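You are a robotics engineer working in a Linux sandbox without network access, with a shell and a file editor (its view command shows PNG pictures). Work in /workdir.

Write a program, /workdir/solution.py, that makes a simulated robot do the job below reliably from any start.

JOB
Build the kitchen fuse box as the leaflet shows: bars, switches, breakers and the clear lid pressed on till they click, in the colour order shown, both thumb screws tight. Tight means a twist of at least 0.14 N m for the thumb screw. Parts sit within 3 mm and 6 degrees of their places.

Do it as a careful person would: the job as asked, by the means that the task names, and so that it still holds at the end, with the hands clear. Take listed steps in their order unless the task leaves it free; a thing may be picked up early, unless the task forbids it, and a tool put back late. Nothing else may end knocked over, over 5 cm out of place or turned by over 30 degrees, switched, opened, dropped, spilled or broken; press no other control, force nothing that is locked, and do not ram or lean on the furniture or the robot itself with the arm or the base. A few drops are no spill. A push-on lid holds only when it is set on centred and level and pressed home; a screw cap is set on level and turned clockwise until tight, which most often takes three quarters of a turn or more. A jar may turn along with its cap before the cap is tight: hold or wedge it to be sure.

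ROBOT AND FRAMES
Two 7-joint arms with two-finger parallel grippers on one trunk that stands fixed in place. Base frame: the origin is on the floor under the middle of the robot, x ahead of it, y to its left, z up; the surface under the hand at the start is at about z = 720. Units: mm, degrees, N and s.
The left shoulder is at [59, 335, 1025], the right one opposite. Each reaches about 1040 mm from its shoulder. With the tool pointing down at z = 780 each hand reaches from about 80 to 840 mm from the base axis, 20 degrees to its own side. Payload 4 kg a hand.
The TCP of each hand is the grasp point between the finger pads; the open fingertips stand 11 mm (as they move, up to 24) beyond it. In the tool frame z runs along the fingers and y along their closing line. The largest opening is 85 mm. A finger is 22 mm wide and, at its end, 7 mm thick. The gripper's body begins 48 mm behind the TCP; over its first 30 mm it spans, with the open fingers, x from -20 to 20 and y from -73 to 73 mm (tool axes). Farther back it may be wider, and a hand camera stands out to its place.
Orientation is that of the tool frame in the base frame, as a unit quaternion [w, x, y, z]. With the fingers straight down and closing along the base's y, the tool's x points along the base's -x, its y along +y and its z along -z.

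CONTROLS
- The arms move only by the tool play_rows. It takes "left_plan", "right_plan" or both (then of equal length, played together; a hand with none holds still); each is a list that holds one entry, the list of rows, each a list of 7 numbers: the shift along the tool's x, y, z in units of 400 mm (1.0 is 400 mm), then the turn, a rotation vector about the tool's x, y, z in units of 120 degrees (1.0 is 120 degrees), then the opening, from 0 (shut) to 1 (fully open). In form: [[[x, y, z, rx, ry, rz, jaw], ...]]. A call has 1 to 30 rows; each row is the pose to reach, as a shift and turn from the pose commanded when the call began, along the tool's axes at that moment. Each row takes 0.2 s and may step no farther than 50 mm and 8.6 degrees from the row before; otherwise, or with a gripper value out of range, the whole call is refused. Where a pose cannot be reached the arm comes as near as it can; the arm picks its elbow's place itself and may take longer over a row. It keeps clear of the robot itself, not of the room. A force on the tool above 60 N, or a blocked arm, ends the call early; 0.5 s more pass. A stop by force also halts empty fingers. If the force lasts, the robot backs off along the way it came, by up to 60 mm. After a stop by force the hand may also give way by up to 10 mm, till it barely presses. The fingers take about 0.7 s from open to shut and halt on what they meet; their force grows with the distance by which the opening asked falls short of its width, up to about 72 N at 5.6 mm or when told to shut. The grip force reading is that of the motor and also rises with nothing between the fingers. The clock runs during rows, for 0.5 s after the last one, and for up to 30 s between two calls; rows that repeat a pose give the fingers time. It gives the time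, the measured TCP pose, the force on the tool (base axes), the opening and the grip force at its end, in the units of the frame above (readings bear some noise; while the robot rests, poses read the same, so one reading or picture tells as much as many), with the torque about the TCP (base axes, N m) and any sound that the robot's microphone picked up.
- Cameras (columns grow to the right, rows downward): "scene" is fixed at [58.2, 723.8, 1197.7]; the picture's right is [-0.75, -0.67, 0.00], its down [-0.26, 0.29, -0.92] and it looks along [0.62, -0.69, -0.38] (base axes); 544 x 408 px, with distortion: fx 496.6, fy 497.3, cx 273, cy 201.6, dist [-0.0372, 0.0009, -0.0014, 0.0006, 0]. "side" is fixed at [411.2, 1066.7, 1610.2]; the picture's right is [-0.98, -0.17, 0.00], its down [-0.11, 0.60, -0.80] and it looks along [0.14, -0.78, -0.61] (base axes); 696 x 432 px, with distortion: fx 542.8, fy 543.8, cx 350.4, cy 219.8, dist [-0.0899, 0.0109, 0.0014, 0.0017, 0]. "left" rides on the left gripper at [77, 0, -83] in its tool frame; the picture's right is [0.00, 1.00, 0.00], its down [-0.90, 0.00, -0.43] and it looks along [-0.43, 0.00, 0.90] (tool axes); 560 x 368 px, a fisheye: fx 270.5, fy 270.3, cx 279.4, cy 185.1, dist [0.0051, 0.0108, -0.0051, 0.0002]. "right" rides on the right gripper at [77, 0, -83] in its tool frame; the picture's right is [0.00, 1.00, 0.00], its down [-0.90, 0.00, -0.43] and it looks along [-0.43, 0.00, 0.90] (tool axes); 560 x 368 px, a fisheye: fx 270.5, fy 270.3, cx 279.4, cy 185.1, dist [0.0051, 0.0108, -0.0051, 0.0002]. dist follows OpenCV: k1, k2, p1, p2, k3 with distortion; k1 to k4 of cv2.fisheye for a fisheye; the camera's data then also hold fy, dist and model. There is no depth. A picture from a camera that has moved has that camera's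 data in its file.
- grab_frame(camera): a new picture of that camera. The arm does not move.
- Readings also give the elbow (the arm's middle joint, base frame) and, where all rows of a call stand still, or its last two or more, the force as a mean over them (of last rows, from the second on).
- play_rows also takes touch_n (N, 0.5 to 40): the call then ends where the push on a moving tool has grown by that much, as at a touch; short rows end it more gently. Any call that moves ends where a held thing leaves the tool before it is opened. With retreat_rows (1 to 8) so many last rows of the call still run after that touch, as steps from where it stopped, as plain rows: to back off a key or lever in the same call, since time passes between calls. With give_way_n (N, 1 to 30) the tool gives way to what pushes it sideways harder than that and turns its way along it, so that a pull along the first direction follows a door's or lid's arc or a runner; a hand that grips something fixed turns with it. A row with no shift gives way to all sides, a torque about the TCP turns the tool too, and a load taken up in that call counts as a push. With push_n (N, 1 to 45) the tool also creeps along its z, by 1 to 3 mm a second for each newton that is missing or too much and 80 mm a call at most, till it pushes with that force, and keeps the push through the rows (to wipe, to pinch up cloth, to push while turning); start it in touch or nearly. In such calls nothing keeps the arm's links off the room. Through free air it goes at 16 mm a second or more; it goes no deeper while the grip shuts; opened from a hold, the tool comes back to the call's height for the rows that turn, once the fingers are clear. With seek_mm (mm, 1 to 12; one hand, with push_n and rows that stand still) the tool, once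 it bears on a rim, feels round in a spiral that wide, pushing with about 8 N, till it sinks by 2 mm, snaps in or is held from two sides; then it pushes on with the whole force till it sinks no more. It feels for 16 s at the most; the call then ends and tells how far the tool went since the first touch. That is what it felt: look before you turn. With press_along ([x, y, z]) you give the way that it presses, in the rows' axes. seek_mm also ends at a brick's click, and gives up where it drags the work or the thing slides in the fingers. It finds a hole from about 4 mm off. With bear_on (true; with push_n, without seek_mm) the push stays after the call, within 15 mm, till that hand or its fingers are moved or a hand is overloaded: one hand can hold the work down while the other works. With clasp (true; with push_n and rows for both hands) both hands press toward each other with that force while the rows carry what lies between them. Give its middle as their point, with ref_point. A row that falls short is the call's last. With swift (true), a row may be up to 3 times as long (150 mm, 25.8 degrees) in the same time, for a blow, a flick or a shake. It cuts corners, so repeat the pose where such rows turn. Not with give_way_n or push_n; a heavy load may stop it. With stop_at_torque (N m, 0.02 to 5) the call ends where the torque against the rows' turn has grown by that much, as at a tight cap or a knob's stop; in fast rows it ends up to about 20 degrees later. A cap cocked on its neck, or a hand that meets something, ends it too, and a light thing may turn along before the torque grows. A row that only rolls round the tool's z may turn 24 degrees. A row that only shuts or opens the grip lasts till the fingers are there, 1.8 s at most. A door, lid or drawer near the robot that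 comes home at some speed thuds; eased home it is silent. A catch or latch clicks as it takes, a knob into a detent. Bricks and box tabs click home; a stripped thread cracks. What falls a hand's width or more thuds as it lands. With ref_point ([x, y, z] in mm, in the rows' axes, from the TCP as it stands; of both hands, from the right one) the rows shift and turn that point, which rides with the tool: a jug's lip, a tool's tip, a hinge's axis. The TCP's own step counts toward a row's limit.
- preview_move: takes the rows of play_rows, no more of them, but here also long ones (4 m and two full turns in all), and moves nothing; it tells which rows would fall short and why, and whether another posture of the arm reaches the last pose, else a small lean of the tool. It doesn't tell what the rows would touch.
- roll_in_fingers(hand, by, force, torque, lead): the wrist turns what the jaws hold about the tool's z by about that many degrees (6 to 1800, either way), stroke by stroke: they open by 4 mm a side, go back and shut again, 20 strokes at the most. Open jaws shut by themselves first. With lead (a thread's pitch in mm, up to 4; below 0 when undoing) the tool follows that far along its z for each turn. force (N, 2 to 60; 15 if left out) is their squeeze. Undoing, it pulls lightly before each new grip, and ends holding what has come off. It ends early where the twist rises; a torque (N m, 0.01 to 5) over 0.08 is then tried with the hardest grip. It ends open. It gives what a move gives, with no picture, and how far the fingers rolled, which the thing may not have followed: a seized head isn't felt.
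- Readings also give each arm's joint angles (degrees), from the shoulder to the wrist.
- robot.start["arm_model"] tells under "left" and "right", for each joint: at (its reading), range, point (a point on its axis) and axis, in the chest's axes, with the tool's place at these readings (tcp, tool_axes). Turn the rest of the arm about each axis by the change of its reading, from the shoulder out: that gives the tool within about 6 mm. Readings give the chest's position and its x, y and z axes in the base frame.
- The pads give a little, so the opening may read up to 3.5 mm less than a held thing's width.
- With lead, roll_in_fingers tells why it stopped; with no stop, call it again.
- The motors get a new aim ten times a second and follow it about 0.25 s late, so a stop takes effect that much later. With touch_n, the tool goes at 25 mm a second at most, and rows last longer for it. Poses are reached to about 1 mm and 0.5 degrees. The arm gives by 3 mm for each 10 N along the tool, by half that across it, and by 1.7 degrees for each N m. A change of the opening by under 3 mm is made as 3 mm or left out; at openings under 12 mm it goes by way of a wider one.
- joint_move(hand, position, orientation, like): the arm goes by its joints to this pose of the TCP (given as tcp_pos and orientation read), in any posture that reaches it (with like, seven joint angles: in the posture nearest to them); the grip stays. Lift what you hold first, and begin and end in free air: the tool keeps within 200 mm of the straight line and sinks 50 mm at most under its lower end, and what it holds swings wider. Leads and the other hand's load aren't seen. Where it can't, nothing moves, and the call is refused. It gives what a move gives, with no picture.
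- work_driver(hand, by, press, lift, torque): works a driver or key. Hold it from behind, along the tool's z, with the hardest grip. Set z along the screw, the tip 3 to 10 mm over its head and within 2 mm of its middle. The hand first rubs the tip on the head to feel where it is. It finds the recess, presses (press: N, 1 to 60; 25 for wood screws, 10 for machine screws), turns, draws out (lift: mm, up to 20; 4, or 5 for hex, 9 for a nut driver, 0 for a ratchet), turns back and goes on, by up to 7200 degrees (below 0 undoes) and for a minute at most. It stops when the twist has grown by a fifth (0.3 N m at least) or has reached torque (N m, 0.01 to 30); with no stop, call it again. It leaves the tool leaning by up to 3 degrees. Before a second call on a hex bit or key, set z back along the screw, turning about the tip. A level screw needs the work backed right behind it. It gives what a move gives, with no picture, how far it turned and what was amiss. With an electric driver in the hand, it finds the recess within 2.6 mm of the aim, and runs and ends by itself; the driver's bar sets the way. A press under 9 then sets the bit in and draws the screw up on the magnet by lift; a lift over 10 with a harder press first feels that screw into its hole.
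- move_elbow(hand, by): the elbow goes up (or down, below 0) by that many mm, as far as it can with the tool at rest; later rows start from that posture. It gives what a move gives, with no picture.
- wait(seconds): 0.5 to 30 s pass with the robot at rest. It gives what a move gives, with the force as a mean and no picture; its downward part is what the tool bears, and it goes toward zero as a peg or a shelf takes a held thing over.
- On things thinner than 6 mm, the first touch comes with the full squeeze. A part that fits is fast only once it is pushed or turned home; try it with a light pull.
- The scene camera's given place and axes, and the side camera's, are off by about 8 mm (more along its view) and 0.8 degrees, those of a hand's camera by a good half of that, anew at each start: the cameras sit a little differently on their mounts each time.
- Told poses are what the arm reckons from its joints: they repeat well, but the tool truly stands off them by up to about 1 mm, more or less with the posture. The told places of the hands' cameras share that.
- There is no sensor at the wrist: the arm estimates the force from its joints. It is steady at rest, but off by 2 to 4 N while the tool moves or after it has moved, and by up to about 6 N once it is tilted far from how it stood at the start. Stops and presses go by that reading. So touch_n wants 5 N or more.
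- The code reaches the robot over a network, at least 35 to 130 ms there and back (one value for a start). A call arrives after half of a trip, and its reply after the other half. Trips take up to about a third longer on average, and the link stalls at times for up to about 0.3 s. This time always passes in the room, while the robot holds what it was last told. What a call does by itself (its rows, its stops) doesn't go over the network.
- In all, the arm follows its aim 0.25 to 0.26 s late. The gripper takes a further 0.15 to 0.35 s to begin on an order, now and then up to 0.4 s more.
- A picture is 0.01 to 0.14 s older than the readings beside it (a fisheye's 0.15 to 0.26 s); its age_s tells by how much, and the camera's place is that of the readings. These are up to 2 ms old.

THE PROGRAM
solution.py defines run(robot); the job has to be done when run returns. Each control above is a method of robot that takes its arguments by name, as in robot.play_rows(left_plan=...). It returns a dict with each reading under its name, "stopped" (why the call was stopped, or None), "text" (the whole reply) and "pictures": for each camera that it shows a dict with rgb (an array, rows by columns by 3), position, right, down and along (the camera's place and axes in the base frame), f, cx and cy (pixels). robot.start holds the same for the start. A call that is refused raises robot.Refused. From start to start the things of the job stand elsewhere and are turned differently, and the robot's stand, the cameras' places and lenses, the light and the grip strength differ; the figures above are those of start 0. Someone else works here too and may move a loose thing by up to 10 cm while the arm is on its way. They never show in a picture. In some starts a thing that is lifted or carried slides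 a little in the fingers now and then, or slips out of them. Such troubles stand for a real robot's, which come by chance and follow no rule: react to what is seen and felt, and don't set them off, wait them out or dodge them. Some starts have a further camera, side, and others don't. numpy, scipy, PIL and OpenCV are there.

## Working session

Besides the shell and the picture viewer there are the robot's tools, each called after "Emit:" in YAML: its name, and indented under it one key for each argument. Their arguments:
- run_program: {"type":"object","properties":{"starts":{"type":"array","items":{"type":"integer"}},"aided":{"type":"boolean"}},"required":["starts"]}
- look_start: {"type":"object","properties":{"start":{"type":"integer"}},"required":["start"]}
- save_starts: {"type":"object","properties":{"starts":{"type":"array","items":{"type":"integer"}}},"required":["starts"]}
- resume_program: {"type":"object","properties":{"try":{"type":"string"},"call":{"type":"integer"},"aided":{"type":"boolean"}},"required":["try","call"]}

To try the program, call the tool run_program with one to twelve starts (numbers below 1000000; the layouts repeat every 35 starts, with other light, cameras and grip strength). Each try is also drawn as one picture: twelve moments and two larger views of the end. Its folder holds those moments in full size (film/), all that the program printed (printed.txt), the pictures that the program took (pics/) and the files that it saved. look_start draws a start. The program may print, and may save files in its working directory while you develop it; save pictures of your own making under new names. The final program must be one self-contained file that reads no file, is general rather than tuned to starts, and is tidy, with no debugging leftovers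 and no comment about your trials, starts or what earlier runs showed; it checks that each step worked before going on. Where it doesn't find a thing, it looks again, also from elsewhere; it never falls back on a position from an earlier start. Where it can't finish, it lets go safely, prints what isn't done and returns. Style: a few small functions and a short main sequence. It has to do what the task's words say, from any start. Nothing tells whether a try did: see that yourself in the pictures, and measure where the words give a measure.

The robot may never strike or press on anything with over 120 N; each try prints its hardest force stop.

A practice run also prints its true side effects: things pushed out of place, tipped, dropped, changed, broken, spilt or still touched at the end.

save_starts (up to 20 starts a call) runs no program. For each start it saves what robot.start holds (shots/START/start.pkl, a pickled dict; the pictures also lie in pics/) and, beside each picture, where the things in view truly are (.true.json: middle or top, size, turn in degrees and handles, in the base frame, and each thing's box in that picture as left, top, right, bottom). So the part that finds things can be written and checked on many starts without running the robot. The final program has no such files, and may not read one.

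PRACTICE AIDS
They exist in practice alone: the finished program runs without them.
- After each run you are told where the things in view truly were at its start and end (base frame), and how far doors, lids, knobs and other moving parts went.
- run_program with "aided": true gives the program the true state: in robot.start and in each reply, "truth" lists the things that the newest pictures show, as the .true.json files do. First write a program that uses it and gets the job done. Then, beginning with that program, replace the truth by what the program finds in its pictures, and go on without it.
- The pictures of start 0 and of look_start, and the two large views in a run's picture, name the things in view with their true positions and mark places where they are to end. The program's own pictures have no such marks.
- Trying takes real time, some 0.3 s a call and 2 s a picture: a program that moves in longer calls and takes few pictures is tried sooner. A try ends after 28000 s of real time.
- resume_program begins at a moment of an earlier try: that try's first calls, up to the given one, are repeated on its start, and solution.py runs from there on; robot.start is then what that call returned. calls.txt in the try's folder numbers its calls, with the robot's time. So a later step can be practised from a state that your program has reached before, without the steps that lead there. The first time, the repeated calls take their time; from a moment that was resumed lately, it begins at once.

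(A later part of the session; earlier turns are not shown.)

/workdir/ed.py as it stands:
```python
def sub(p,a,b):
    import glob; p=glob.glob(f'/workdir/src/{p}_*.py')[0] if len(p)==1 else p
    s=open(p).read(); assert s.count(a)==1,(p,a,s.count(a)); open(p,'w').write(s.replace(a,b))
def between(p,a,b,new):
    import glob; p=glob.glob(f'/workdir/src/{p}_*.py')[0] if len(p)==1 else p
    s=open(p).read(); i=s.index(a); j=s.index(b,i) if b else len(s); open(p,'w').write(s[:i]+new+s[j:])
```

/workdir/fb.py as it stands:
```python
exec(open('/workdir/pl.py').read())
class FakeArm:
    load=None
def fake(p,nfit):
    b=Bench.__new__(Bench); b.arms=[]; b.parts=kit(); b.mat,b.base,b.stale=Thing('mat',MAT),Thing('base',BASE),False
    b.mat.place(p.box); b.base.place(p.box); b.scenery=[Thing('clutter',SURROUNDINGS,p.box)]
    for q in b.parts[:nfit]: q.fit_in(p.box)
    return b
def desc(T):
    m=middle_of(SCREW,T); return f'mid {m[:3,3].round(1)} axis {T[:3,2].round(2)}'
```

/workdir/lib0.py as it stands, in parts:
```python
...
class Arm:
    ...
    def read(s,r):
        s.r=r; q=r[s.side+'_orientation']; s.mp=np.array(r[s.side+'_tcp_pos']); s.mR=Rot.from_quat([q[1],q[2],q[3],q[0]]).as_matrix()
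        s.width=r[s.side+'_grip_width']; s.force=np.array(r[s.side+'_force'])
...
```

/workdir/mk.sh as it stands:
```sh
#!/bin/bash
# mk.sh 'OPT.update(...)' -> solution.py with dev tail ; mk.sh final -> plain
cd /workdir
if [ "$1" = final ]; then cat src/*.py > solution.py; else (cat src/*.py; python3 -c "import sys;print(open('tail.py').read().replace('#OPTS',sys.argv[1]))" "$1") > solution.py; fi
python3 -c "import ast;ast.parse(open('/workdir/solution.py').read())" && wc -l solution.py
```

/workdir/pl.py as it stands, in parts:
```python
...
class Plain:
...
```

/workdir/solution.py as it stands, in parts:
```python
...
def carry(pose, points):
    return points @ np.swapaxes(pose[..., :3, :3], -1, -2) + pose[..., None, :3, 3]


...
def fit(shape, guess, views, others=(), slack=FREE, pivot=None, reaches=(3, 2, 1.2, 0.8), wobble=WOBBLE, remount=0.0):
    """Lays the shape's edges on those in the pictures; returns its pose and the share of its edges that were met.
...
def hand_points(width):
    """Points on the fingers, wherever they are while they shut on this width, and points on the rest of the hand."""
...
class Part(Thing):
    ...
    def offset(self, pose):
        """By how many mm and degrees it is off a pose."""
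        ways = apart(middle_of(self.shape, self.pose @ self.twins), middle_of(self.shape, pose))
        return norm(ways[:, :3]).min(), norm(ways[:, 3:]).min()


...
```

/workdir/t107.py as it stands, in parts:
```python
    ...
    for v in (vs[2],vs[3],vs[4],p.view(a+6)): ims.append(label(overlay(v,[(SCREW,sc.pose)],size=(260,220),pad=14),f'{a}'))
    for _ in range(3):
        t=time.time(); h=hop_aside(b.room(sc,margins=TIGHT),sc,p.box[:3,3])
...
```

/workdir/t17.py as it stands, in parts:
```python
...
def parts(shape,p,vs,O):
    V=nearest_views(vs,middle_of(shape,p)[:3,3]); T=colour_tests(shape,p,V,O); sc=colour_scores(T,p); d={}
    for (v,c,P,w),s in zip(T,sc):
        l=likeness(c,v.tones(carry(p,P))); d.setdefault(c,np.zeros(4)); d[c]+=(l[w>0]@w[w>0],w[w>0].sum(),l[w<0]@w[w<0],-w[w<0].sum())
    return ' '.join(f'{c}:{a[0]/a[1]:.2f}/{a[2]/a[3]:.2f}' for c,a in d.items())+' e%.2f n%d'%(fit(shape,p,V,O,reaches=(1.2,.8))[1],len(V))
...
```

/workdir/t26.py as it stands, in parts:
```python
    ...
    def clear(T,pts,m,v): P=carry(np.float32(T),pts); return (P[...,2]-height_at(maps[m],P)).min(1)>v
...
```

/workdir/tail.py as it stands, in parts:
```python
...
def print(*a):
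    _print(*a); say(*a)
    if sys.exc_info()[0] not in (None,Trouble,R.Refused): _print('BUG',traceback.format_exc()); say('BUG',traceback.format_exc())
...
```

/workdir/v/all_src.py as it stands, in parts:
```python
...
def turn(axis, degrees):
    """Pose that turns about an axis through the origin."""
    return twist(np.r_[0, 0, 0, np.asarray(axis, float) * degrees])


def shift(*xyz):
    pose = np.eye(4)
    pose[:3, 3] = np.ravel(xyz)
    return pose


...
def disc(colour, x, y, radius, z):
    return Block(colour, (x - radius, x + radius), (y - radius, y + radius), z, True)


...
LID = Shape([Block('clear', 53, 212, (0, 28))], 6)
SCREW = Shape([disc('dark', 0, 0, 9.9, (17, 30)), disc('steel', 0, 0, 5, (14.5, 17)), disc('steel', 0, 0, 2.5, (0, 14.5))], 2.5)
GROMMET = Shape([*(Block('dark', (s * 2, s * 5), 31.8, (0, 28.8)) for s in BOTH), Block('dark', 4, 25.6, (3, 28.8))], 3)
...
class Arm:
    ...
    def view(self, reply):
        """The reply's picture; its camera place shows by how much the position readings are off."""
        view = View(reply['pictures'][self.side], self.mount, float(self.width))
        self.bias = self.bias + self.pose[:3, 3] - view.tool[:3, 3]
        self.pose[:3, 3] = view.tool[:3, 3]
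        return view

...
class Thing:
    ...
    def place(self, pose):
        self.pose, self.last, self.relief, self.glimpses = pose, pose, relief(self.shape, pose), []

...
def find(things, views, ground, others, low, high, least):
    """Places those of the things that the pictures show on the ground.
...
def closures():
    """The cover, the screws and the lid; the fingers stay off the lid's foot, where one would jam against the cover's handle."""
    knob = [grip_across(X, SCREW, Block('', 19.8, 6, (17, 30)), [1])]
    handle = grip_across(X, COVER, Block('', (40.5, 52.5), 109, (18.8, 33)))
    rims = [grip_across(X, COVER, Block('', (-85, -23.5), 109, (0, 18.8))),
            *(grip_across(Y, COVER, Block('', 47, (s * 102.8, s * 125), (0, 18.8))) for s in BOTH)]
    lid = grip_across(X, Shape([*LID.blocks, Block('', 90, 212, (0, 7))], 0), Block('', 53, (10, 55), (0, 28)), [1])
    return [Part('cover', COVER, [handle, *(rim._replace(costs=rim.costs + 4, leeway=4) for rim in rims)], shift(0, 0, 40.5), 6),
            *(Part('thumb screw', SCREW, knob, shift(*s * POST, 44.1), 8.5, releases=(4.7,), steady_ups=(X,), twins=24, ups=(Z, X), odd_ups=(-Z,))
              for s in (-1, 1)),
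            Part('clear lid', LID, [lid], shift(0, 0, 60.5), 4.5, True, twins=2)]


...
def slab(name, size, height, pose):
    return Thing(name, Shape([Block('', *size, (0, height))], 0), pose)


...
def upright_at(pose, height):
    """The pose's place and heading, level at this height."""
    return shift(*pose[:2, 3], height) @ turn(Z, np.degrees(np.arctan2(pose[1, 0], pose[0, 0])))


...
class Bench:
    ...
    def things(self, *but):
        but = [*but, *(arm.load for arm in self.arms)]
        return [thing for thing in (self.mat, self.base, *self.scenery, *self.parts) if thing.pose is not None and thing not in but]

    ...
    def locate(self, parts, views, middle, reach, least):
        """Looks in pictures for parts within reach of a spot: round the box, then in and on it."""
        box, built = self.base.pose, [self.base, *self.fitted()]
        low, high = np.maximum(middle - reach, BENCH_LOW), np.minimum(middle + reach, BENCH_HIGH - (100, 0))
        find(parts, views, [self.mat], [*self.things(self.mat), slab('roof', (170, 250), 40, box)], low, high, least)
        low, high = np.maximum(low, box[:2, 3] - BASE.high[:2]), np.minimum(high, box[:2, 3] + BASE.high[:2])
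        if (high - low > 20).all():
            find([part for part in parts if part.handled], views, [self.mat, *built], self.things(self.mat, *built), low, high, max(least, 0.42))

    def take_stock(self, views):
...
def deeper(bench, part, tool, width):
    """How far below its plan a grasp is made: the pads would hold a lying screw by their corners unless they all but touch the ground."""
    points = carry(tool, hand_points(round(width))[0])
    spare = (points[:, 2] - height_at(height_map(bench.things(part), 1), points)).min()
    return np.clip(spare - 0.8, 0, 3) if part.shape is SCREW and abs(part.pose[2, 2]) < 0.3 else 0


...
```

View /workdir/v/a.png

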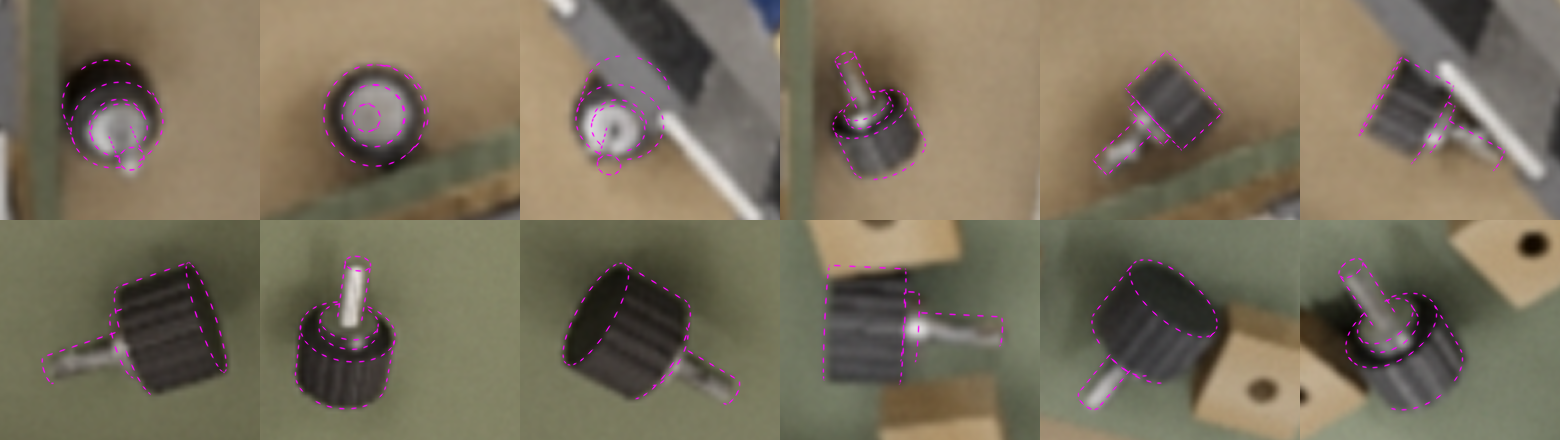

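```bash
cd /workdir && export OMP_NUM_THREADS=1 && cat > e12.py <<'E'
from ed import *
sub('b',"disc('steel', 0, 0, 5, (14.5, 17))","disc('steel', 0, 0, 6, (14.5, 17))")
sub('i',"twins=24, ups=(Z, X), odd_ups=(-Z,))","twins=24, ups=(Z, X, -Z))")
E
python e12.py; sed -i 's/for _ in range(3):/for _ in range(2):/' t107.py; timeout 550 python t107.py; cat t83.py | head -30; cat t102.py
```

```text
[('cover', [708.0, 292.0, 749.0]), ('thumb screw', [575.0, -91.0, 742.0]), ('thumb screw', [822.0, 43.0, 730.0]), ('clear lid', [533.0, 271.0, 746.0])]
88 mid [822.8  43.4 729.9] axis [ 0.37 -0.93  0.  ]
671
    ('left', np.int64(21), np.float64(6.5), np.float64(21.0), np.float64(21.0), array([1., 0., 0.])) 23.8
    ('left', np.int64(21), np.float64(6.3), np.float64(20.0), np.float64(12.0), array([1. , 0.3, 0. ])) 25.7
95 mid [821.2  26.  735. ] axis [-0. -0. -1.]
702
    ('left', np.int64(6), np.float64(5.9), np.float64(20.0), np.float64(20.0), array([-0., -0., -1.])) 38.9
    ('left', np.int64(6), np.float64(5.8), np.float64(24.0), np.float64(24.0), array([-0., -0., -1.])) 37.9
102 mid [820.1  23.1 735. ] axis [-0. -0. -1.]
732
    ('left', np.int64(6), np.float64(6.1), np.float64(23.0), np.float64(23.0), array([-0.,  0., -1.])) 37.0
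    ('left', np.int64(6), np.float64(6.0), np.float64(24.0), np.float64(24.0), array([-0.,  0., -1.])) 37.8
# offline surveys of all runs against the logged stock; hue marks of loads
import sys
src=open('/workdir/t80.py').read().split("if __name__")[0]; exec(src)
for d in sorted(glob.glob(f'/workdir/runs/{sys.argv[1]}'))[int(sys.argv[2])::2]:
    r=Run(d.split('/')[-1]); b,views,st=bench_for(r); t=time.time(); ok=b.take_stock(views)
    diffs=[]
    for p in b.parts:
        olds=[middle_of(p.shape,s[0])[:3,3] for s,q in zip(st['parts'],b.parts) if q.name==p.name]
        if p.pose is None or min(norm(p.middle-o) for o in olds)>3: diffs.append((p.name,None if p.pose is None else p.middle.round().tolist()))
    print(d[-3:],ok,round(time.time()-t),diffs,flush=True)
# offline first survey of plain runs against the truth of their layout
exec(open('/workdir/dev.py').read())
for d in sorted(glob.glob(f'/workdir/runs/{sys.argv[1]}'))[int(sys.argv[2])::2]:
    s=int(d.split('start')[1]); calls=[l.split() for l in open(f'{d}/calls.txt')]; grabs=[int(c[0]) for c in calls if c[3]=='grab_frame']
    fs=files(d)[-len(grabs):]; M={k:Mount() for k in('left','right')}; ld=lambda f,o=85.2:loadv(f,M['left' if 'left' in f else 'right'],o)
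    views=[ld(f) for f in fs[:12]]; box,sup=calibrate([ld(f) for f in fs[12:22]],shift(707,y0of(s%35),732))
    b=Bench.__new__(Bench); b.parts=kit(); b.mat,b.base=Thing('mat',MAT,box),Thing('base',BASE,box)
    class A: load=None
    b.arms=[A(),A()]
    b.scenery=[Thing('leaflet',LEAFLET,find_leaflet(views,box,solids([b.base]))[0]),Thing('clutter',SURROUNDINGS,box),*find_heaps(Scan(views,[b.mat],[],BENCH_LOW,BENCH_HIGH))]
    ok=b.take_stock(views); T=truth(s%35); bad=[]
    for p in b.parts:
        w=p.name.split(); ts=[t for t in T if w[0] in t['name'] and w[-1] in t['name']]
        if p.pose is None: bad.append((p.name,None))
        elif p.shape is SCREW or (ts and min(norm(np.array(t['centre'])-p.middle) for t in ts)>6 and p.name!='busbar'): bad.append((p.name[:7],p.middle.round().astype(int).tolist()))
    print(s,round(sup,2),ok,bad,flush=True)
```

```bash
cd /workdir && export OMP_NUM_THREADS=1 && ./mk.sh "OPT.update(only=range(15,19),resume=('042_start249',702),patience=8)" && sed -i 's/\[int(sys.argv\[2\])::2\]/[int(sys.argv[2])::int(sys.argv[3])]/' t102.py && cp -r src src_reg && (SRC=src_reg nohup python t102.py '04[2]_*' 0 1 > v/reg1.txt 2>&1; SRC=src_reg nohup python t102.py '038_*' 0 1 >> v/reg1.txt 2>&1 &) > /dev/null 2>&1 &
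sleep 2
```

```text
1938 solution.py
```

Emit:
resume_program:
  try: "042_start249"
  call: 702

```text
start 249: the program ran to its end; ended at 2294 s after 544 calls; force stops 0; side effects: none; picture: runs/044_start249/film.png
truly, at the start (base frame, mm): cable grommet middle [556.0, 142.0, 746.0], turned -33.0 degrees; cable grommet middle [540.0, 46.0, 746.0], turned -90.0 degrees; cable grommet middle [540.0, -18.0, 746.0], turned -90.0 degrees; busbar middle [592.0, 30.0, 743.0], turned -90.0 degrees; fuse box cover middle [707.0, 293.0, 749.0], turned -90.0 degrees; blue neutral bar middle [525.0, -169.0, 739.0], turned -118.0 degrees; green earth bar middle [532.0, -318.0, 739.0], turned -102.0 degrees; main switch middle [755.0, -175.0, 770.0], turned -90.0 degrees; earth leakage switch middle [523.0, -398.0, 750.0], turned -109.0 degrees; purple breaker middle [755.0, -365.0, 770.0], turned -90.0 degrees; blue breaker middle [653.0, -165.0, 770.0], turned -90.0 degrees; black breaker middle [755.0, -275.0, 770.0], turned -90.0 degrees; black breaker middle [653.0, -235.0, 770.0], turned -90.0 degrees; orange breaker middle [653.0, -365.0, 770.0], turned -90.0 degrees; green breaker middle [755.0, -230.0, 770.0], turned -90.0 degrees; blank module middle [755.0, -320.0, 765.0], turned -90.0 degrees
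truly, at the end (base frame, mm): cable grommet middle [792.0, 65.0, 757.0], turned -90.0 degrees; cable grommet middle [791.0, 10.0, 757.0], turned -90.0 degrees; cable grommet middle [791.0, -45.0, 757.0], turned -90.0 degrees; busbar middle [665.0, 38.0, 746.0], turned -90.0 degrees; fuse box cover middle [708.0, 10.0, 789.0], turned -90.0 degrees; blue neutral bar middle [764.0, 52.0, 749.0], turned 90.0 degrees; green earth bar middle [764.0, -32.0, 749.0], turned 90.0 degrees; main switch middle [708.0, -73.0, 776.0], turned -90.0 degrees; earth leakage switch middle [708.0, -36.0, 776.0], turned -90.0 degrees; purple breaker middle [708.0, -8.0, 776.0], turned -90.0 degrees; blue breaker middle [708.0, 10.0, 776.0], turned -90.0 degrees; black breaker middle [708.0, 47.0, 776.0], turned -90.0 degrees; black breaker middle [708.0, 29.0, 776.0], turned -90.0 degrees; orange breaker middle [708.0, 65.0, 776.0], turned -91.0 degrees; green breaker middle [708.0, 84.0, 776.0], turned -90.0 degrees; blank module middle [708.0, 102.0, 771.0], turned -90.0 degrees
Trouble: the clear lid does not go in
The fuse box is built.
calls 541 pics 48 t 2293.8 real 2822 cpu 118
```

```bash
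cd /workdir; grep -v "swift\| \. play_ *\[" runs/044_start249/dev.txt | cut -c1-190 | head -120; cat v/reg1.txt
```

```text
[0 t0 r1424] HOP thumb screw [821.2  26.  735. ] up[-0.  0. -1.] yaw-56 left w6 lean 21>21 cost 5.5 to [ 564. -184.  747.] up [-0. -0. -1.]
[3 t1309 r1453]   sight thumb screw [-0.9  0.3 -0.1  0.   0.   6.8] [0.55, 0.56] 
[11 t1322 r1469]   load [-0.1 -0.2 -0.2  0.  -1.4  0. ] 0.18 w4.7 g[-0.4 -0.   0.9] 
[15 t1327 r1476] search thumb screw [ 564.  -184.8  747. ] up[ 0. -0. -1.] yaw-156
[33 t1371 r1524]    . joint  [ 492.6 -145.5  976.1] F [-0.3 -1.1  1.4] M [0.22, -0.05, -0.03] 
[38 t1380 r1532]    . joint  [ 531.6 -193.2  988.6] F [ 1.2 -1.4  0.6] M [0.23, 0.15, 0.04] 
[43 t1388 r1540]    . joint  [ 524.9 -255.7  976.9] F [ 0.3 -0.8  0.3] M [0.18, 0.03, -0.1] 
[45 t1389 r1546]   found [ 562.3 -184.   747. ] up[ 0. -0. -1.] yaw-159 0.00 
[45 t1389 r1546] HOP cover [707.6 291.8 748.5] up[ 0. -0.  1.] yaw90 left w12 lean 30>30 cost 5.7 to [707.4   8.9 789. ] up [0. 0. 1.]
[48 t1400 r1555]    . joint  [ 418.6 -445.7 1053.8] F [-0.5 -1.6  0.7] M [0.25, -0.1, -0.05] 
[52 t1407 r1562]   sight cover [ 0.6  1.  -0.8  0.   0.   0.1] [0.46, 0.46] 
[60 t1418 r1577]   load [ 0.  -0.4 -0.4  0.2 -0.1 -0. ] 0.59 w12.0 g[-0.5  0.   0.9] 
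[60 t1418 r1579]   box [1.6, 0.99, -1.01, -0.12, -0.07, 0.04] [0.55, 0.56]
[64 t1424 r1588]   load [ 0.1 -0.1 -0.1 -0.1 -0.1 -0. ] 0.57 w12.0 g[-0.5 -0.   0.9] 
[64 t1424 r1589]   box [1.14, 0.84, -1.71, -0.05, -0.03, -0.02] [0.5, 0.49]
[66 t1429 r1596]   in at [ 0.4 -0.5  0.8  0.1 -0.   0. ] release 0.0
[72 t1435 r1605]   box [1.06, 0.69, -2.16, -0.03, 0.04, 0.04] [0.6, 0.59]
[72 t1435 r1605]   sight cover [ 0.   0.3  2.   0.1 -0.7  0. ] [0.68, 0.67, 0.68] 
[72 t1435 r1605]   check [2.  0.7]
[72 t1435 r1605] FITTED cover
[72 t1435 r1605] search thumb screw [575.4 -90.7 741.9] up[ 1.  0. -0.] yaw-50
[86 t1465 r1635]    . joint  [551.6 -74.2 873.1] F [-0.4 -1.5  1.1] M [0.29, -0.01, -0.03] 
[88 t1466 r1638]   found [576.  -90.  741.9] up[ 1.  0. -0.] yaw-49 0.00 
[88 t1466 r1645] HOP thumb screw [576.  -90.  741.9] up[ 1.  0. -0.] yaw-49 left w20 lean 30>30 cost 12.1 to [684.  304.  741.9] up [ 0. -1.  0.]
[92 t1484 r1660]    . joint  [ 418.9 -445.7 1054.1] F [-0.4 -0.7  0.4] M [0.22, -0.07, -0.11] 
[96 t1492 r1668]    . joint  [581.  -84.7 876.6] F [0.7 1.5 0.7] M [-0.28, 0.27, -0.12] 
[98 t1494 r1670]   sight thumb screw [ 0.1 -1.5  0.  -0.   0.   0.1] [0.51, 0.53] 
[106 t1506 r1687]   load [-0.4  0.1 -0.1  0.  -0.1 -0.1] 0.35 w19.5 g[-0.5 -0.   0.9] 
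[110 t1512 r1694] search thumb screw [684.3 304.3 741.9] up[ 0. -1. -0.] yaw-13
[114 t1522 r1702]    . joint  [669.3 281.8 880.8] F [ 1.4  0.7 -0.4] M [-0.11, 0.18, -0.01] 
[124 t1542 r1721]    . joint  [671.4 330.8 874.9] F [0.  1.5 0.3] M [-0.35, -0.12, -0.13] 
[126 t1544 r1724]   found [684.7 304.8 741.9] up[-0. -1. -0.] yaw-129 0.00 
[126 t1544 r1725] HOP thumb screw [684.7 304.8 741.9] up[-0. -1. -0.] yaw-129 left w20 lean 45>45 cost 4.5 to [643.5 -96.2 795.8] up [0. 0. 1.]
[130 t1549 r1730]   sight thumb screw [-0.6  1.6 -1.2 -0.1 -0.  -1. ] [0.56, 0.55] 
[138 t1568 r1757]    . joint  [639.6 -77.6 899.1] F [ 1.7  1.6 -2.1] M [-0.58, 0.1, -0.05] 
[140 t1570 r1760]   load [-1.2 -0.2  1.1  0.1  0.1  0. ] 0.52 w19.5 g[-0.7  0.   0.7] 
[140 t1570 r1762]   box [0.57, 0.73, -0.58, -0.01, 0.06, -0.01] [0.53, 0.53]
[144 t1574 r1769]   load [-0.1 -0.   0.1  0.   0.1  0. ] 0.53 w19.5 g[-0.7 -0.   0.7] 
[144 t1574 r1769]   box [0.89, 0.94, -0.59, -0.02, 0.06, -0.02] [0.49, 0.5]
[146 t1578 r1775]   in at [-0.1 -0.1  3.7  0.1  0.3 -0.2] release 4.7
[152 t1584 r1782]   box [0.68, 1.16, -0.48, -0.04, 0.06, -0.0] [0.49, 0.49]
[152 t1584 r1783]   sight thumb screw [ 0.4 -0.4 -0.1 -0.6 -0.4  0. ] [0.88, 0.82, 0.87] 
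[152 t1584 r1783]   check [0.6 0.8]
[156 t1594 r1792]    . joint  [ 419.7  445.9 1056.5] F [0.8 1.2 0.2] M [-0.11, 0.26, -0.03] 
[160 t1601 r1800]   box [0.88, 1.26, 0.25, -0.18, -0.02, -0.02] [0.54, 0.55]
[238 t1754 r2057] FITTED thumb screw
[238 t1754 r2066] HOP thumb screw [ 562.3 -184.   747. ] up[ 0. -0. -1.] yaw-159 left w20 lean 60>30 cost 13.3 to [684.  304.  741.9] up [-0.  1.  0.]
[243 t1774 r2082]   sight thumb screw [-1.3 -2.1 -0.3  0.  -0.   0.6] [0.52, 0.53] 
[251 t1788 r2102]   load [-0.  -0.   0.   0.   0.2  0. ] 0.37 w19.2 g[0.5 0.  0.9] 
[255 t1794 r2110] search thumb screw [684.5 304.4 741.9] up[ 0.  1. -0.] yaw1
[259 t1800 r2115]    . joint  [668.9 281.1 874.4] F [-1.   1.8 -1.1] M [-0.28, -0.16, -0.17] 
[269 t1820 r2131]    . joint  [671.4 330.5 874.8] F [ 0.4  1.5 -2.1] M [-0.42, -0.07, -0.05] 
[271 t1821 r2134]   found [685.6 306.5 741.9] up[ 0.  1. -0.] yaw11 0.00 
[271 t1821 r2135] HOP thumb screw [685.6 306.5 741.9] up[ 0.  1. -0.] yaw11 left w20 lean 45>45 cost 4.5 to [771.3 113.9 795.8] up [0. 0. 1.]
[275 t1827 r2139]   sight thumb screw [-0.1  1.  -1.  -0.1 -0.   1.5] [0.62, 0.61] 
[283 t1844 r2159]    . joint  [767.2 131.6 886.9] F [ 0.5  1.  -1.5] M [-0.38, -0.08, -0.15] 
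[285 t1846 r2161]   load [-1.2 -0.2  1.1  0.   0.   0. ] 0.51 w19.5 g[-0.7 -0.   0.7] 
[285 t1846 r2162]   box [1.3, 1.91, -0.47, 0.08, -0.04, -0.14] [0.51, 0.51]
[289 t1851 r2168]   load [-0.1 -0.1  0.2  0.   0.1  0. ] 0.50 w19.5 g[-0.7 -0.   0.7] 
[289 t1851 r2168]   box [1.1, 1.83, -0.43, 0.14, -0.08, -0.21] [0.52, 0.52]
[291 t1855 r2172]   in at [-0.1  0.2  2.7  0.1 -0.1  0.1] release 4.7
[297 t1860 r2178]   box [1.24, 1.7, -0.64, 0.15, -0.06, -0.18] [0.52, 0.52]
[297 t1860 r2178]   sight thumb screw [-0.  -0.4 -0.2 -0.9 -0.2  0. ] [0.87, 0.81, 0.86] 
[297 t1860 r2178]   check [0.4 1. ]
[301 t1870 r2185]    . joint  [771.  114.7 898.1] F [-1.3  1.9 -0.7] M [-0.32, -0.09, -0.05] 
[303 t1872 r2187]   box [1.86, -0.02, 1.33, 0.06, -0.04, -0.17] [0.48, 0.47]
[381 t2047 r2476] FITTED thumb screw
[381 t2047 r2476] HOP clear lid [532.6 271.2 746. ] up[-0. -0.  1.] yaw63 left w53 lean 15>15 cost 4.1 to [707.4   8.9 806.5] up [0. 0. 1.]
[384 t2055 r2484]   sight clear lid [ 1.   1.5  0.4 -0.  -0.   0.1] [0.55, 0.53] 
[392 t2066 r2501]   load [-3.1 -0.1 -1.3 -0.  -0.1  0.2] 0.55 w53.6 g[-0.3  0.   1. ] 
[392 t2066 r2503]   box [1.51, 0.35, -0.74, -0.12, 0.05, -0.17] [0.45, 0.45]
[396 t2072 r2510]   load [-2.2  0.  -1.  -0.   0.  -0. ] 0.51 w53.6 g[-0.3 -0.   1. ] 
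[396 t2072 r2510]   box [1.39, 0.39, -0.45, -0.16, 0.07, -0.17] [0.45, 0.45]
[398 t2076 r2518]    . play_ touch6 [709.1 -15.9 830. ] F [-0.5 -0.5  0.9] M [-0.05, -0.24, 0.11] stopped in row 12 (left hand): touch
[400 t2079 r2523]    . play_ touch6 [709.  -16.3 830. ] F [ 0.3 -0.6  0.2] M [0.09, -0.07, -0.1] stopped in row 4 (left hand): touch
[402 t2081 r2528]    . play_ touch6 [708.6 -14.1 829.8] F [-0.4 -0.6 -0.7] M [0.0, -0.2, 0.12] stopped in row 4 (left hand): touch
[404 t2084 r2533]    . play_ touch6 [709.4 -17.9 829.6] F [ 2.5  0.3 -0.5] M [-0.2, 0.25, -0.01] stopped in row 5 (left hand): touch
[406 t2087 r2538]    . play_ touch6 [709.  -13.6 829.4] F [ 2.9 -2.4 -0.6] M [0.07, 0.39, -0.21] stopped in row 4 (left hand): touch
[408 t2089 r2542]    . play_ touch6 [708.5 -15.6 829.6] F [ 1.9  0.4 -0.1] M [-0.27, 0.24, -0.11] stopped in row 4 (left hand): touch
[410 t2092 r2547]    . play_ touch6 [709.5 -14.8 829.6] F [1.2 0.4 2. ] M [-0.3, 0.04, -0.03] stopped in row 5 (left hand): touch
[412 t2094 r2551]    . play_ touch6 [708.7 -16.6 829.7] F [ 0.5 -1.7  1.2] M [0.09, 0.16, -0.06] stopped in row 4 (left hand): touch
[414 t2096 r2555]    . play_ touch6 [709.5 -16.1 829.6] F [ 1.4 -1.6  0.3] M [-0.12, 0.17, 0.08] stopped in row 4 (left hand): touch
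[416 t2099 r2560]    . play_ touch6 [708.6 -14.1 829.6] F [ 1.3  0.3 -0.6] M [-0.36, 0.07, -0.09] stopped in row 6 (left hand): touch
[418 t2102 r2565]    . play_ touch6 [709.4 -14.2 829.3] F [ 1.4 -0.3  0.3] M [0.01, 0.15, 0.12] stopped in row 4 (left hand): touch
[420 t2104 r2569]    . play_ touch6 [709.2 -17.3 829.8] F [1.8 0.6 1.8] M [-0.21, 0.16, -0.06] stopped in row 4 (left hand): touch
[422 t2107 r2573]    . play_ touch6 [709.5 -17.7 829.6] F [ 0.3  1.4 -0.1] M [-0.31, 0.16, 0.0] stopped in row 5 (left hand): touch
[424 t2109 r2578]    . play_ touch6 [708.3 -13.2 829.6] F [ 0.2  0.7 -0.4] M [-0.23, 0.0, -0.02] stopped in row 4 (left hand): touch
[426 t2112 r2582]    . play_ touch6 [709.3 -12.8 829.7] F [ 0.3 -0.5 -1. ] M [-0.03, 0.13, -0.11] stopped in row 4 (left hand): touch
[428 t2114 r2588]    . play_ touch6 [709.3 -18.6 829.4] F [-0.8  1.1  0.3] M [-0.26, -0.26, -0.02] stopped in row 5 (left hand): touch
[430 t2117 r2592]    . play_ touch6 [709.5 -13.2 829.6] F [1.7 0.3 0.5] M [-0.2, 0.13, -0.12] stopped in row 4 (left hand): touch
[432 t2119 r2596]    . play_ touch6 [708.4 -18.3 829.5] F [-0.1  1.   1.2] M [-0.23, 0.04, -0.02] stopped in row 4 (left hand): touch
[434 t2122 r2600]    . play_ touch6 [709.8 -17.9 829.7] F [ 1.1  0.5 -0.5] M [-0.21, 0.03, -0.03] stopped in row 5 (left hand): touch
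[436 t2125 r2604]    . play_ touch6 [709.  -12.  829.7] F [-0.6  0.3 -1.8] M [-0.22, -0.21, 0.1] stopped in row 4 (left hand): touch
[438 t2127 r2608]    . play_ touch6 [709.3 -12.2 829.4] F [-0.5  1.5 -0.2] M [-0.37, -0.22, 0.08] stopped in row 4 (left hand): touch
[440 t2130 r2613]    . play_ touch6 [709.3 -19.2 829.3] F [ 2.  -1.3 -0.2] M [-0.07, 0.12, -0.1] stopped in row 5 (left hand): touch
[442 t2132 r2617]    . play_ touch6 [709.6 -11.4 829.3] F [ 1.3  0.  -1. ] M [-0.3, 0.33, -0.14] stopped in row 4 (left hand): touch
[444 t2134 r2621]    . play_ touch6 [707.4 -15.4 829.5] F [2.3 0.5 0.1] M [-0.24, 0.31, 0.03] stopped in row 3 (left hand): touch
[446 t2137 r2626]    . play_ touch6 [709.7 -15.  829.4] F [2.  0.2 1.7] M [-0.08, 0.34, -0.05] stopped in row 5 (left hand): touch
[448 t2140 r2630]    . play_ touch6 [707.9 -16.8 829.4] F [1.6 0.2 1.8] M [-0.04, 0.18, -0.06] stopped in row 4 (left hand): touch
[450 t2142 r2635]    . play_ touch6 [709.8 -16.7 830. ] F [-0.3  0.   0.5] M [-0.03, 0.17, -0.21] stopped in row 4 (left hand): touch
[452 t2145 r2640]    . play_ touch6 [707.6 -14.1 829.4] F [ 0.5  0.2 -0.2] M [-0.2, 0.06, -0.09] stopped in row 6 (left hand): touch
[454 t2147 r2644]    . play_ touch6 [709.7 -14.4 831.1] F [ 0.5  0.2 -0.7] M [-0.11, 0.27, -0.14] stopped in row 3 (left hand): touch
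[456 t2150 r2649]    . play_ touch6 [708.6 -18.9 829.5] F [0.4 0.4 1.5] M [-0.14, 0.08, -0.08] stopped in row 4 (left hand): touch
[458 t2152 r2655]    . play_ touch6 [709.7 -19.6 829.4] F [ 2.   1.5 -1.8] M [-0.08, 0.3, 0.03] stopped in row 5 (left hand): touch
[460 t2155 r2659]    . play_ touch6 [709.3 -11.2 828.7] F [ 3.6  0.4 -0.6] M [-0.36, 0.37, -0.09] stopped in row 4 (left hand): touch
[462 t2158 r2664]    . play_ touch6 [709.8 -11.3 828.9] F [2.3 1.4 1.4] M [-0.41, 0.36, -0.09] stopped in row 4 (left hand): touch
[462 t2158 r2664] Trouble: the clear lid does not go in
[466 t2168 r2681]    . joint  [600.2 275.1 916. ] F [ 1.9  2.2 -0.8] M [-0.44, 0.42, -0.03] 
[468 t2170 r2684]   load [ 2.3  0.2 -1.2  0.  -4.4 -0.1] 0.50 w53.3 g[-0.3 -0.   1. ] 
[470 t2174 r2691]   lower short 2.0
[472 t2177 r2693] search clear lid [600.1 248.1 746. ] up[ 0. -0.  1.] yaw90
[476 t2188 r2701]    . joint  [582.  226.7 876.5] F [0.4 0.5 0.1] M [-0.17, 0.05, -0.05] 
[486 t2207 r2716]    . joint  [589.4 275.7 874.5] F [-0.3  2.7 -2.3] M [-0.56, -0.1, -0.07] 
[495 t2220 r2728]    . joint  [568.8 254.3 989.3] F [0.7 0.  0.1] M [-0.21, 0.1, 0.04] 
[500 t2228 r2734]    . joint  [536.  200.8 976.3] F [ 0.4  0.9 -1. ] M [-0.18, 0.03, -0.06] 
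[502 t2230 r2738]   found [600.5 252.6 746. ] up[ 0. -0.  1.] yaw90 0.00 
[502 t2230 r2738] HOP clear lid [600.5 252.6 746. ] up[ 0. -0.  1.] yaw90 left w53 lean 15>15 cost 6.1 to [707.4   8.9 806.5] up [0. 0. 1.]
[505 t2241 r2746]    . joint  [600.8 274.5 873.8] F [ 0.5  2.  -1.6] M [-0.35, 0.21, 0.04] 
[507 t2242 r2748]   sight clear lid [-0.1 -1.   0.3 -0.1  0.  -0. ] [0.6, 0.6] 
[515 t2260 r2770]    . joint  [707.2 -11.6 917.1] F [ 0.4  0.  -0.5] M [-0.15, -0.11, 0.01] 
240 0.54 True [('thumb s', [827, 29, 727]), ('thumb s', [553, -135, 747])]
241 0.59 True [('thumb s', [583, -181, 742]), ('thumb s', [826, -184, 730])]
242 0.54 True [('thumb s', [553, -74, 747]), ('thumb s', [843, -1, 730])]
243 0.55 True [('thumb s', [592, -112, 737]), ('thumb s', [840, -35, 730])]
244 0.48 True [('thumb s', [588, -140, 742]), ('thumb s', [597, -84, 742])]
245 0.58 True [('thumb s', [552, -136, 747]), ('thumb s', [552, -76, 747])]
246 0.56 True [('thumb s', [585, -43, 742]), ('thumb s', [553, 25, 747])]
247 0.56 True [('thumb s', [598, -161, 739]), ('thumb s', [553, -185, 747])]
248 0.54 True [('thumb s', [552, -159, 742]), ('thumb s', [836, -110, 730])]
249 0.6 True [('thumb s', [575, -91, 742]), ('thumb s', [822, 43, 730])]
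250 0.53 True [('thumb s', [575, -256, 742]), ('thumb s', [553, -176, 747])]
251 0.55 True [('thumb s', [575, -44, 742]), ('thumb s', [554, -84, 747])]
228 0.6 True [('thumb s', [551, -153, 742]), ('thumb s', [820, -121, 732])]
229 0.56 True [('thumb s', [590, -103, 742]), ('thumb s', [553, -134, 747])]
230 0.58 True [('thumb s', [825, 72, 730]), ('thumb s', [554, -137, 747])]
231 0.55 True [('thumb s', [595, -31, 742]), ('thumb s', [827, -14, 730])]
232 0.61 False [('blank module', None), ('thumb s', [552, -134, 747]), ('thumb s', [552, -74, 747])]
233 0.56 True [('thumb s', [570, -185, 742]), ('thumb s', [824, -209, 730])]
234 0.55 True [('thumb s', [553, -136, 747]), ('thumb s', [553, -75, 747])]
235 0.52 True [('thumb s', [553, -135, 747]), ('thumb s', [553, -75, 747])]
236 0.53 True [('thumb s', [588, -132, 742]), ('thumb s', [554, -124, 747])]
237 0.49 True [('thumb s', [579, -180, 742]), ('thumb s', [831, -52, 730])]
238 0.63 True [('thumb s', [822, -157, 730]), ('thumb s', [553, -75, 747])]
239 0.57 True [('thumb s', [565, -118, 742]), ('thumb s', [553, -74, 747])]
```

```bash
cd /workdir && export OMP_NUM_THREADS=1 && (SRC=src_ctx15 timeout 300 python t102.py '038_start232' 0 1 &) ; cat > t109.py <<'E'
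exec(open('/workdir/fb.py').read())
p=Plain('042_start241'); p.box=upright_at(p.box,732)
_ref=refine; log=[]
def refine(*a):
    r=_ref(*a); log.append(r); return r
for a,n,spot,reach,least in ((135,6,(643,-195),230,0),(141,3,(705,-66),90,.5),(141,6,(705,-66),230,0),(174,3,(690,-66),90,.5),(191,3,(705,-66),90,.5),(214,3,(700,-80),90,.5),(162,12,(707,-90),520,0)):
    b=fake(p,16); sc=b.parts[16]; sc.handled=True; log.clear(); vs=[p.view(i) for i in range(a,a+n)]
    if n==12: b.parts[17].place(shift(590,-478,742)@turn(X,-90)@shift(0,0,-15))
    b.locate([sc],vs,np.array(spot),reach,least)
    print(a,n,sc.pose is not None and desc(sc.pose),[(desc(P),round(m,2)) for P,m in sorted(log,key=lambda r:-r[1])[:1]],flush=True)
E
timeout 550 python t109.py
```

```text
135 6 mid [715.2 -75.4 815.8] axis [ 1.    0.01 -0.05] [('mid [704.6 -59.1 804.5] axis [-0.43  0.58 -0.69]', 0.53)]
141 3 False [('mid [721.1 -66.6 794.4] axis [ 0.09 -0.31 -0.95]', 0.71)]
141 6 mid [722.9 -66.7 815. ] axis [-0.59 -0.81  0.05] [('mid [720.1 -63.1 804.4] axis [ 0.13  0.03 -0.99]', 0.67)]
232 0.61 False [('blank module', None), ('thumb s', [552, -134, 747]), ('thumb s', [553, -74, 747])]
174 3 mid [715.8 -60.9 806.1] axis [ 1.   -0.04  0.05] [('mid [717.7 -61.8 801.7] axis [ 0.24 -0.95 -0.19]', 0.57)]
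191 3 False [('mid [720.  -60.9 803.7] axis [-0.02 -0.99 -0.1 ]', 0.63)]
214 3 False [('mid [714.6 -71.  811. ] axis [ 0.94 -0.06  0.33]', 0.51)]
162 12 mid [ 603.4 -467.2  742.1] axis [-0.08  0.14  0.99] [('mid [ 601.4 -460.6  741.3] axis [ 0.   -1.    0.02]', 0.55)]
```

```bash
cd /workdir && export OMP_NUM_THREADS=1 && cat > e13.py <<'E'
from ed import *
sub('j','''        """Looks in pictures for parts within reach of a spot: round the box, then in and on it."""''',
'''        """Looks in pictures for parts within reach of a spot: round the box, then in and on it, where a black label may pass for a screw."""''')
sub('j','''        if (high - low > 20).all():
            find([part for part in parts if part.handled], views, [self.mat, *built], self.things(self.mat, *built), low, high, max(least, 0.42))
''','''        strays, others = [part for part in parts if part.handled and part.pose is None], self.things(self.mat, *built)
        if all(part.shape is SCREW for part in strays):
            others += [slab('blind', (48, 21), 90, part.pose) for part in built if part.name == 'black breaker']
        if (high - low > 20).all():
            find(strays, views, [self.mat, *built], others, low, high, max(least, 0.42))
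''')
E
python e13.py; sed -i 's/shift(590,-478,742)@turn(X,-90)/shift(601.4,-460.6,742)@turn(X,90)/' t109.py; timeout 550 python t109.py
```

```text
135 6 False [('mid [728.9 -80.7 817. ] axis [-0.64  0.77 -0.01]', 0.46)]
141 3 False [('mid [707.9 -58.2 814.3] axis [-0.87 -0.01  0.5 ]', 0.61)]
141 6 False [('mid [708.7 -57.1 825.6] axis [ 0.44 -0.05 -0.9 ]', 0.51)]
174 3 False [('mid [726.7 -67.8 799.6] axis [-0.59 -0.12  0.8 ]', 0.58)]
191 3 False [('mid [712.4 -77.2 823.4] axis [-0.28  0.17 -0.94]', 0.49)]
214 3 False [('mid [727.7 -60.  804.1] axis [-0.3  -0.13  0.94]', 0.49)]
162 12 False [('mid [699.6  -3.6 788. ] axis [ 0.    0.92 -0.39]', 0.87)]
```

```bash
cd /workdir && export OMP_NUM_THREADS=1 && cat > t110.py <<'E'
exec(open('/workdir/fb.py').read())
p=Plain('042_start242'); p.box=upright_at(p.box,732)
b=fake(p,17); sc=b.parts[17]; sc.handled=True
b.locate([sc],[p.view(i) for i in (181,182,183)],np.array((770,115)),90,.5); print(desc(sc.pose),sc.offset(p.box@sc.seat))
print(fit(SCREW,sc.pose,[])[1])
E
(timeout 200 python t110.py &) ; ./mk.sh final; timeout 280 python mock.py 0 2>&1 | tail -8; awk 'length>150' solution.py | head; md5sum solution.py; diff <(cat src_ctx16/*.py) solution.py
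```

```text
1834 solution.py
mid [775.2 116.9 796. ] axis [ 0.19 -0.02  0.98] (np.float64(6.383584176884213), np.float64(11.424003186902661))
0.0
  hop green breaker right 940 27
  hop blank module right 973 27
  hop cover left 1007 27
  hop thumb screw right 1041 27
  hop thumb screw left 1221 28
  hop clear lid left 1406 29
The fuse box is built.
0 sim 1451 calls 823 pics 109 swings 30 cpu 60
1b9512ae312caa354b6f50b9136ef686  solution.py
274c274
< SCREW = Shape([disc('dark', 0, 0, 9.9, (17, 30)), disc('steel', 0, 0, 5, (14.5, 17)), disc('steel', 0, 0, 2.5, (0, 14.5))], 2.5)
---
> SCREW = Shape([disc('dark', 0, 0, 9.9, (17, 30)), disc('steel', 0, 0, 6, (14.5, 17)), disc('steel', 0, 0, 2.5, (0, 14.5))], 2.5)
420c420
<     same = np.array([[a.mount is b.mount for a in views] for b in views], float)
---
>     same = np.reshape([a.mount is b.mount for a in views for b in views], (count, count))
1075c1075
<         reached = (lean < 63) & (spans < LONGEST_SPAN) & (spans > 330)
---
>         reached = (lean < 68) & (spans < LONGEST_SPAN) & (spans > 330)
1096,1097c1096,1097
<         """Grasps that meet a small part askew from the robot's side: good enough to lift it out of a tight spot."""
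<         chance, least, found = np.random.default_rng(), 0.6 * part.grips[0].width, []
---
>         """Grasps that meet a small part askew from the robot's side, a screw even by its thread: good enough to lift it out of a tight spot."""
>         chance, least, found = np.random.default_rng(), 4 if part.shape is SCREW else 0.6 * part.grips[0].width, []
1257c1257
<             *(Part('thumb screw', SCREW, knob, shift(*s * POST, 44.1), 8.5, releases=(4.7,), steady_ups=(X,), twins=24, ups=(Z, X), odd_ups=(-Z,))
---
>             *(Part('thumb screw', SCREW, knob, shift(*s * POST, 44.1), 8.5, releases=(4.7,), steady_ups=(X,), twins=24, ups=(Z, X, -Z))
1412c1412
<         """Looks in pictures for parts within reach of a spot: round the box, then in and on it."""
---
>         """Looks in pictures for parts within reach of a spot: round the box, then in and on it, where a black label may pass for a screw."""
1416a1417,1419
>         strays, others = [part for part in parts if part.handled and part.pose is None], self.things(self.mat, *built)
>         if all(part.shape is SCREW for part in strays):
>             others += [slab('blind', (48, 21), 90, part.pose) for part in built if part.name == 'black breaker']
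1418c1421
<             find([part for part in parts if part.handled], views, [self.mat, *built], self.things(self.mat, *built), low, high, max(least, 0.42))
---
>             find(strays, views, [self.mat, *built], others, low, high, max(least, 0.42))
1516c1519
<     if abs(arm.width - grip.width) > grip.leeway:
---
>     if abs(arm.width - grip.width) > grip.leeway or arm.width < 1.5:
1527a1531,1537
> def deeper(bench, part, tool, width):
>     """How far below its plan a grasp is made: the pads would hold a lying screw by their corners unless they all but touch the ground."""
>     points = carry(tool, hand_points(round(width))[0])
>     spare = (points[:, 2] - height_at(height_map(bench.things(part), 1), points)).min()
>     return np.clip(spare - 0.8, 0, 3) if part.shape is SCREW and abs(part.pose[2, 2]) < 0.3 else 0
> 
> 
1535c1545
<     if lower(arm, tool, jaw=hop.grip.width + PLAY) > 3:
---
>     if lower(arm, tool, -deeper(bench, part, tool, hop.grip.width), jaw=hop.grip.width + PLAY) > 3:
```

```bash
cd /workdir && python - <<'E'
from ed import *
sub('k',"points = carry(tool, hand_points(round(width))[0])","points = carry(tool, np.vstack(hand_points(round(width))))")
E
export OMP_NUM_THREADS=1; ./mk.sh final; cat > t111.py <<'E'
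exec(open('/workdir/fb.py').read())
p=Plain('042_start241'); p.box=upright_at(p.box,732); b=fake(p,16); sc=b.parts[16]
sc.place(shift(668,128,742)@turn(Y,90)@shift(0,0,-15)); print(deeper(b,sc,shift(0,0,-45)@p.view(132).tool,19.8))
E
timeout 100 python t111.py; cp solution.py solution_c17.py; cp -r src src_ctx17; md5sum solution.py
```

```text
1834 solution.py
3.0
12e546297582b8c8fd887b85c0f47006  solution.py
```

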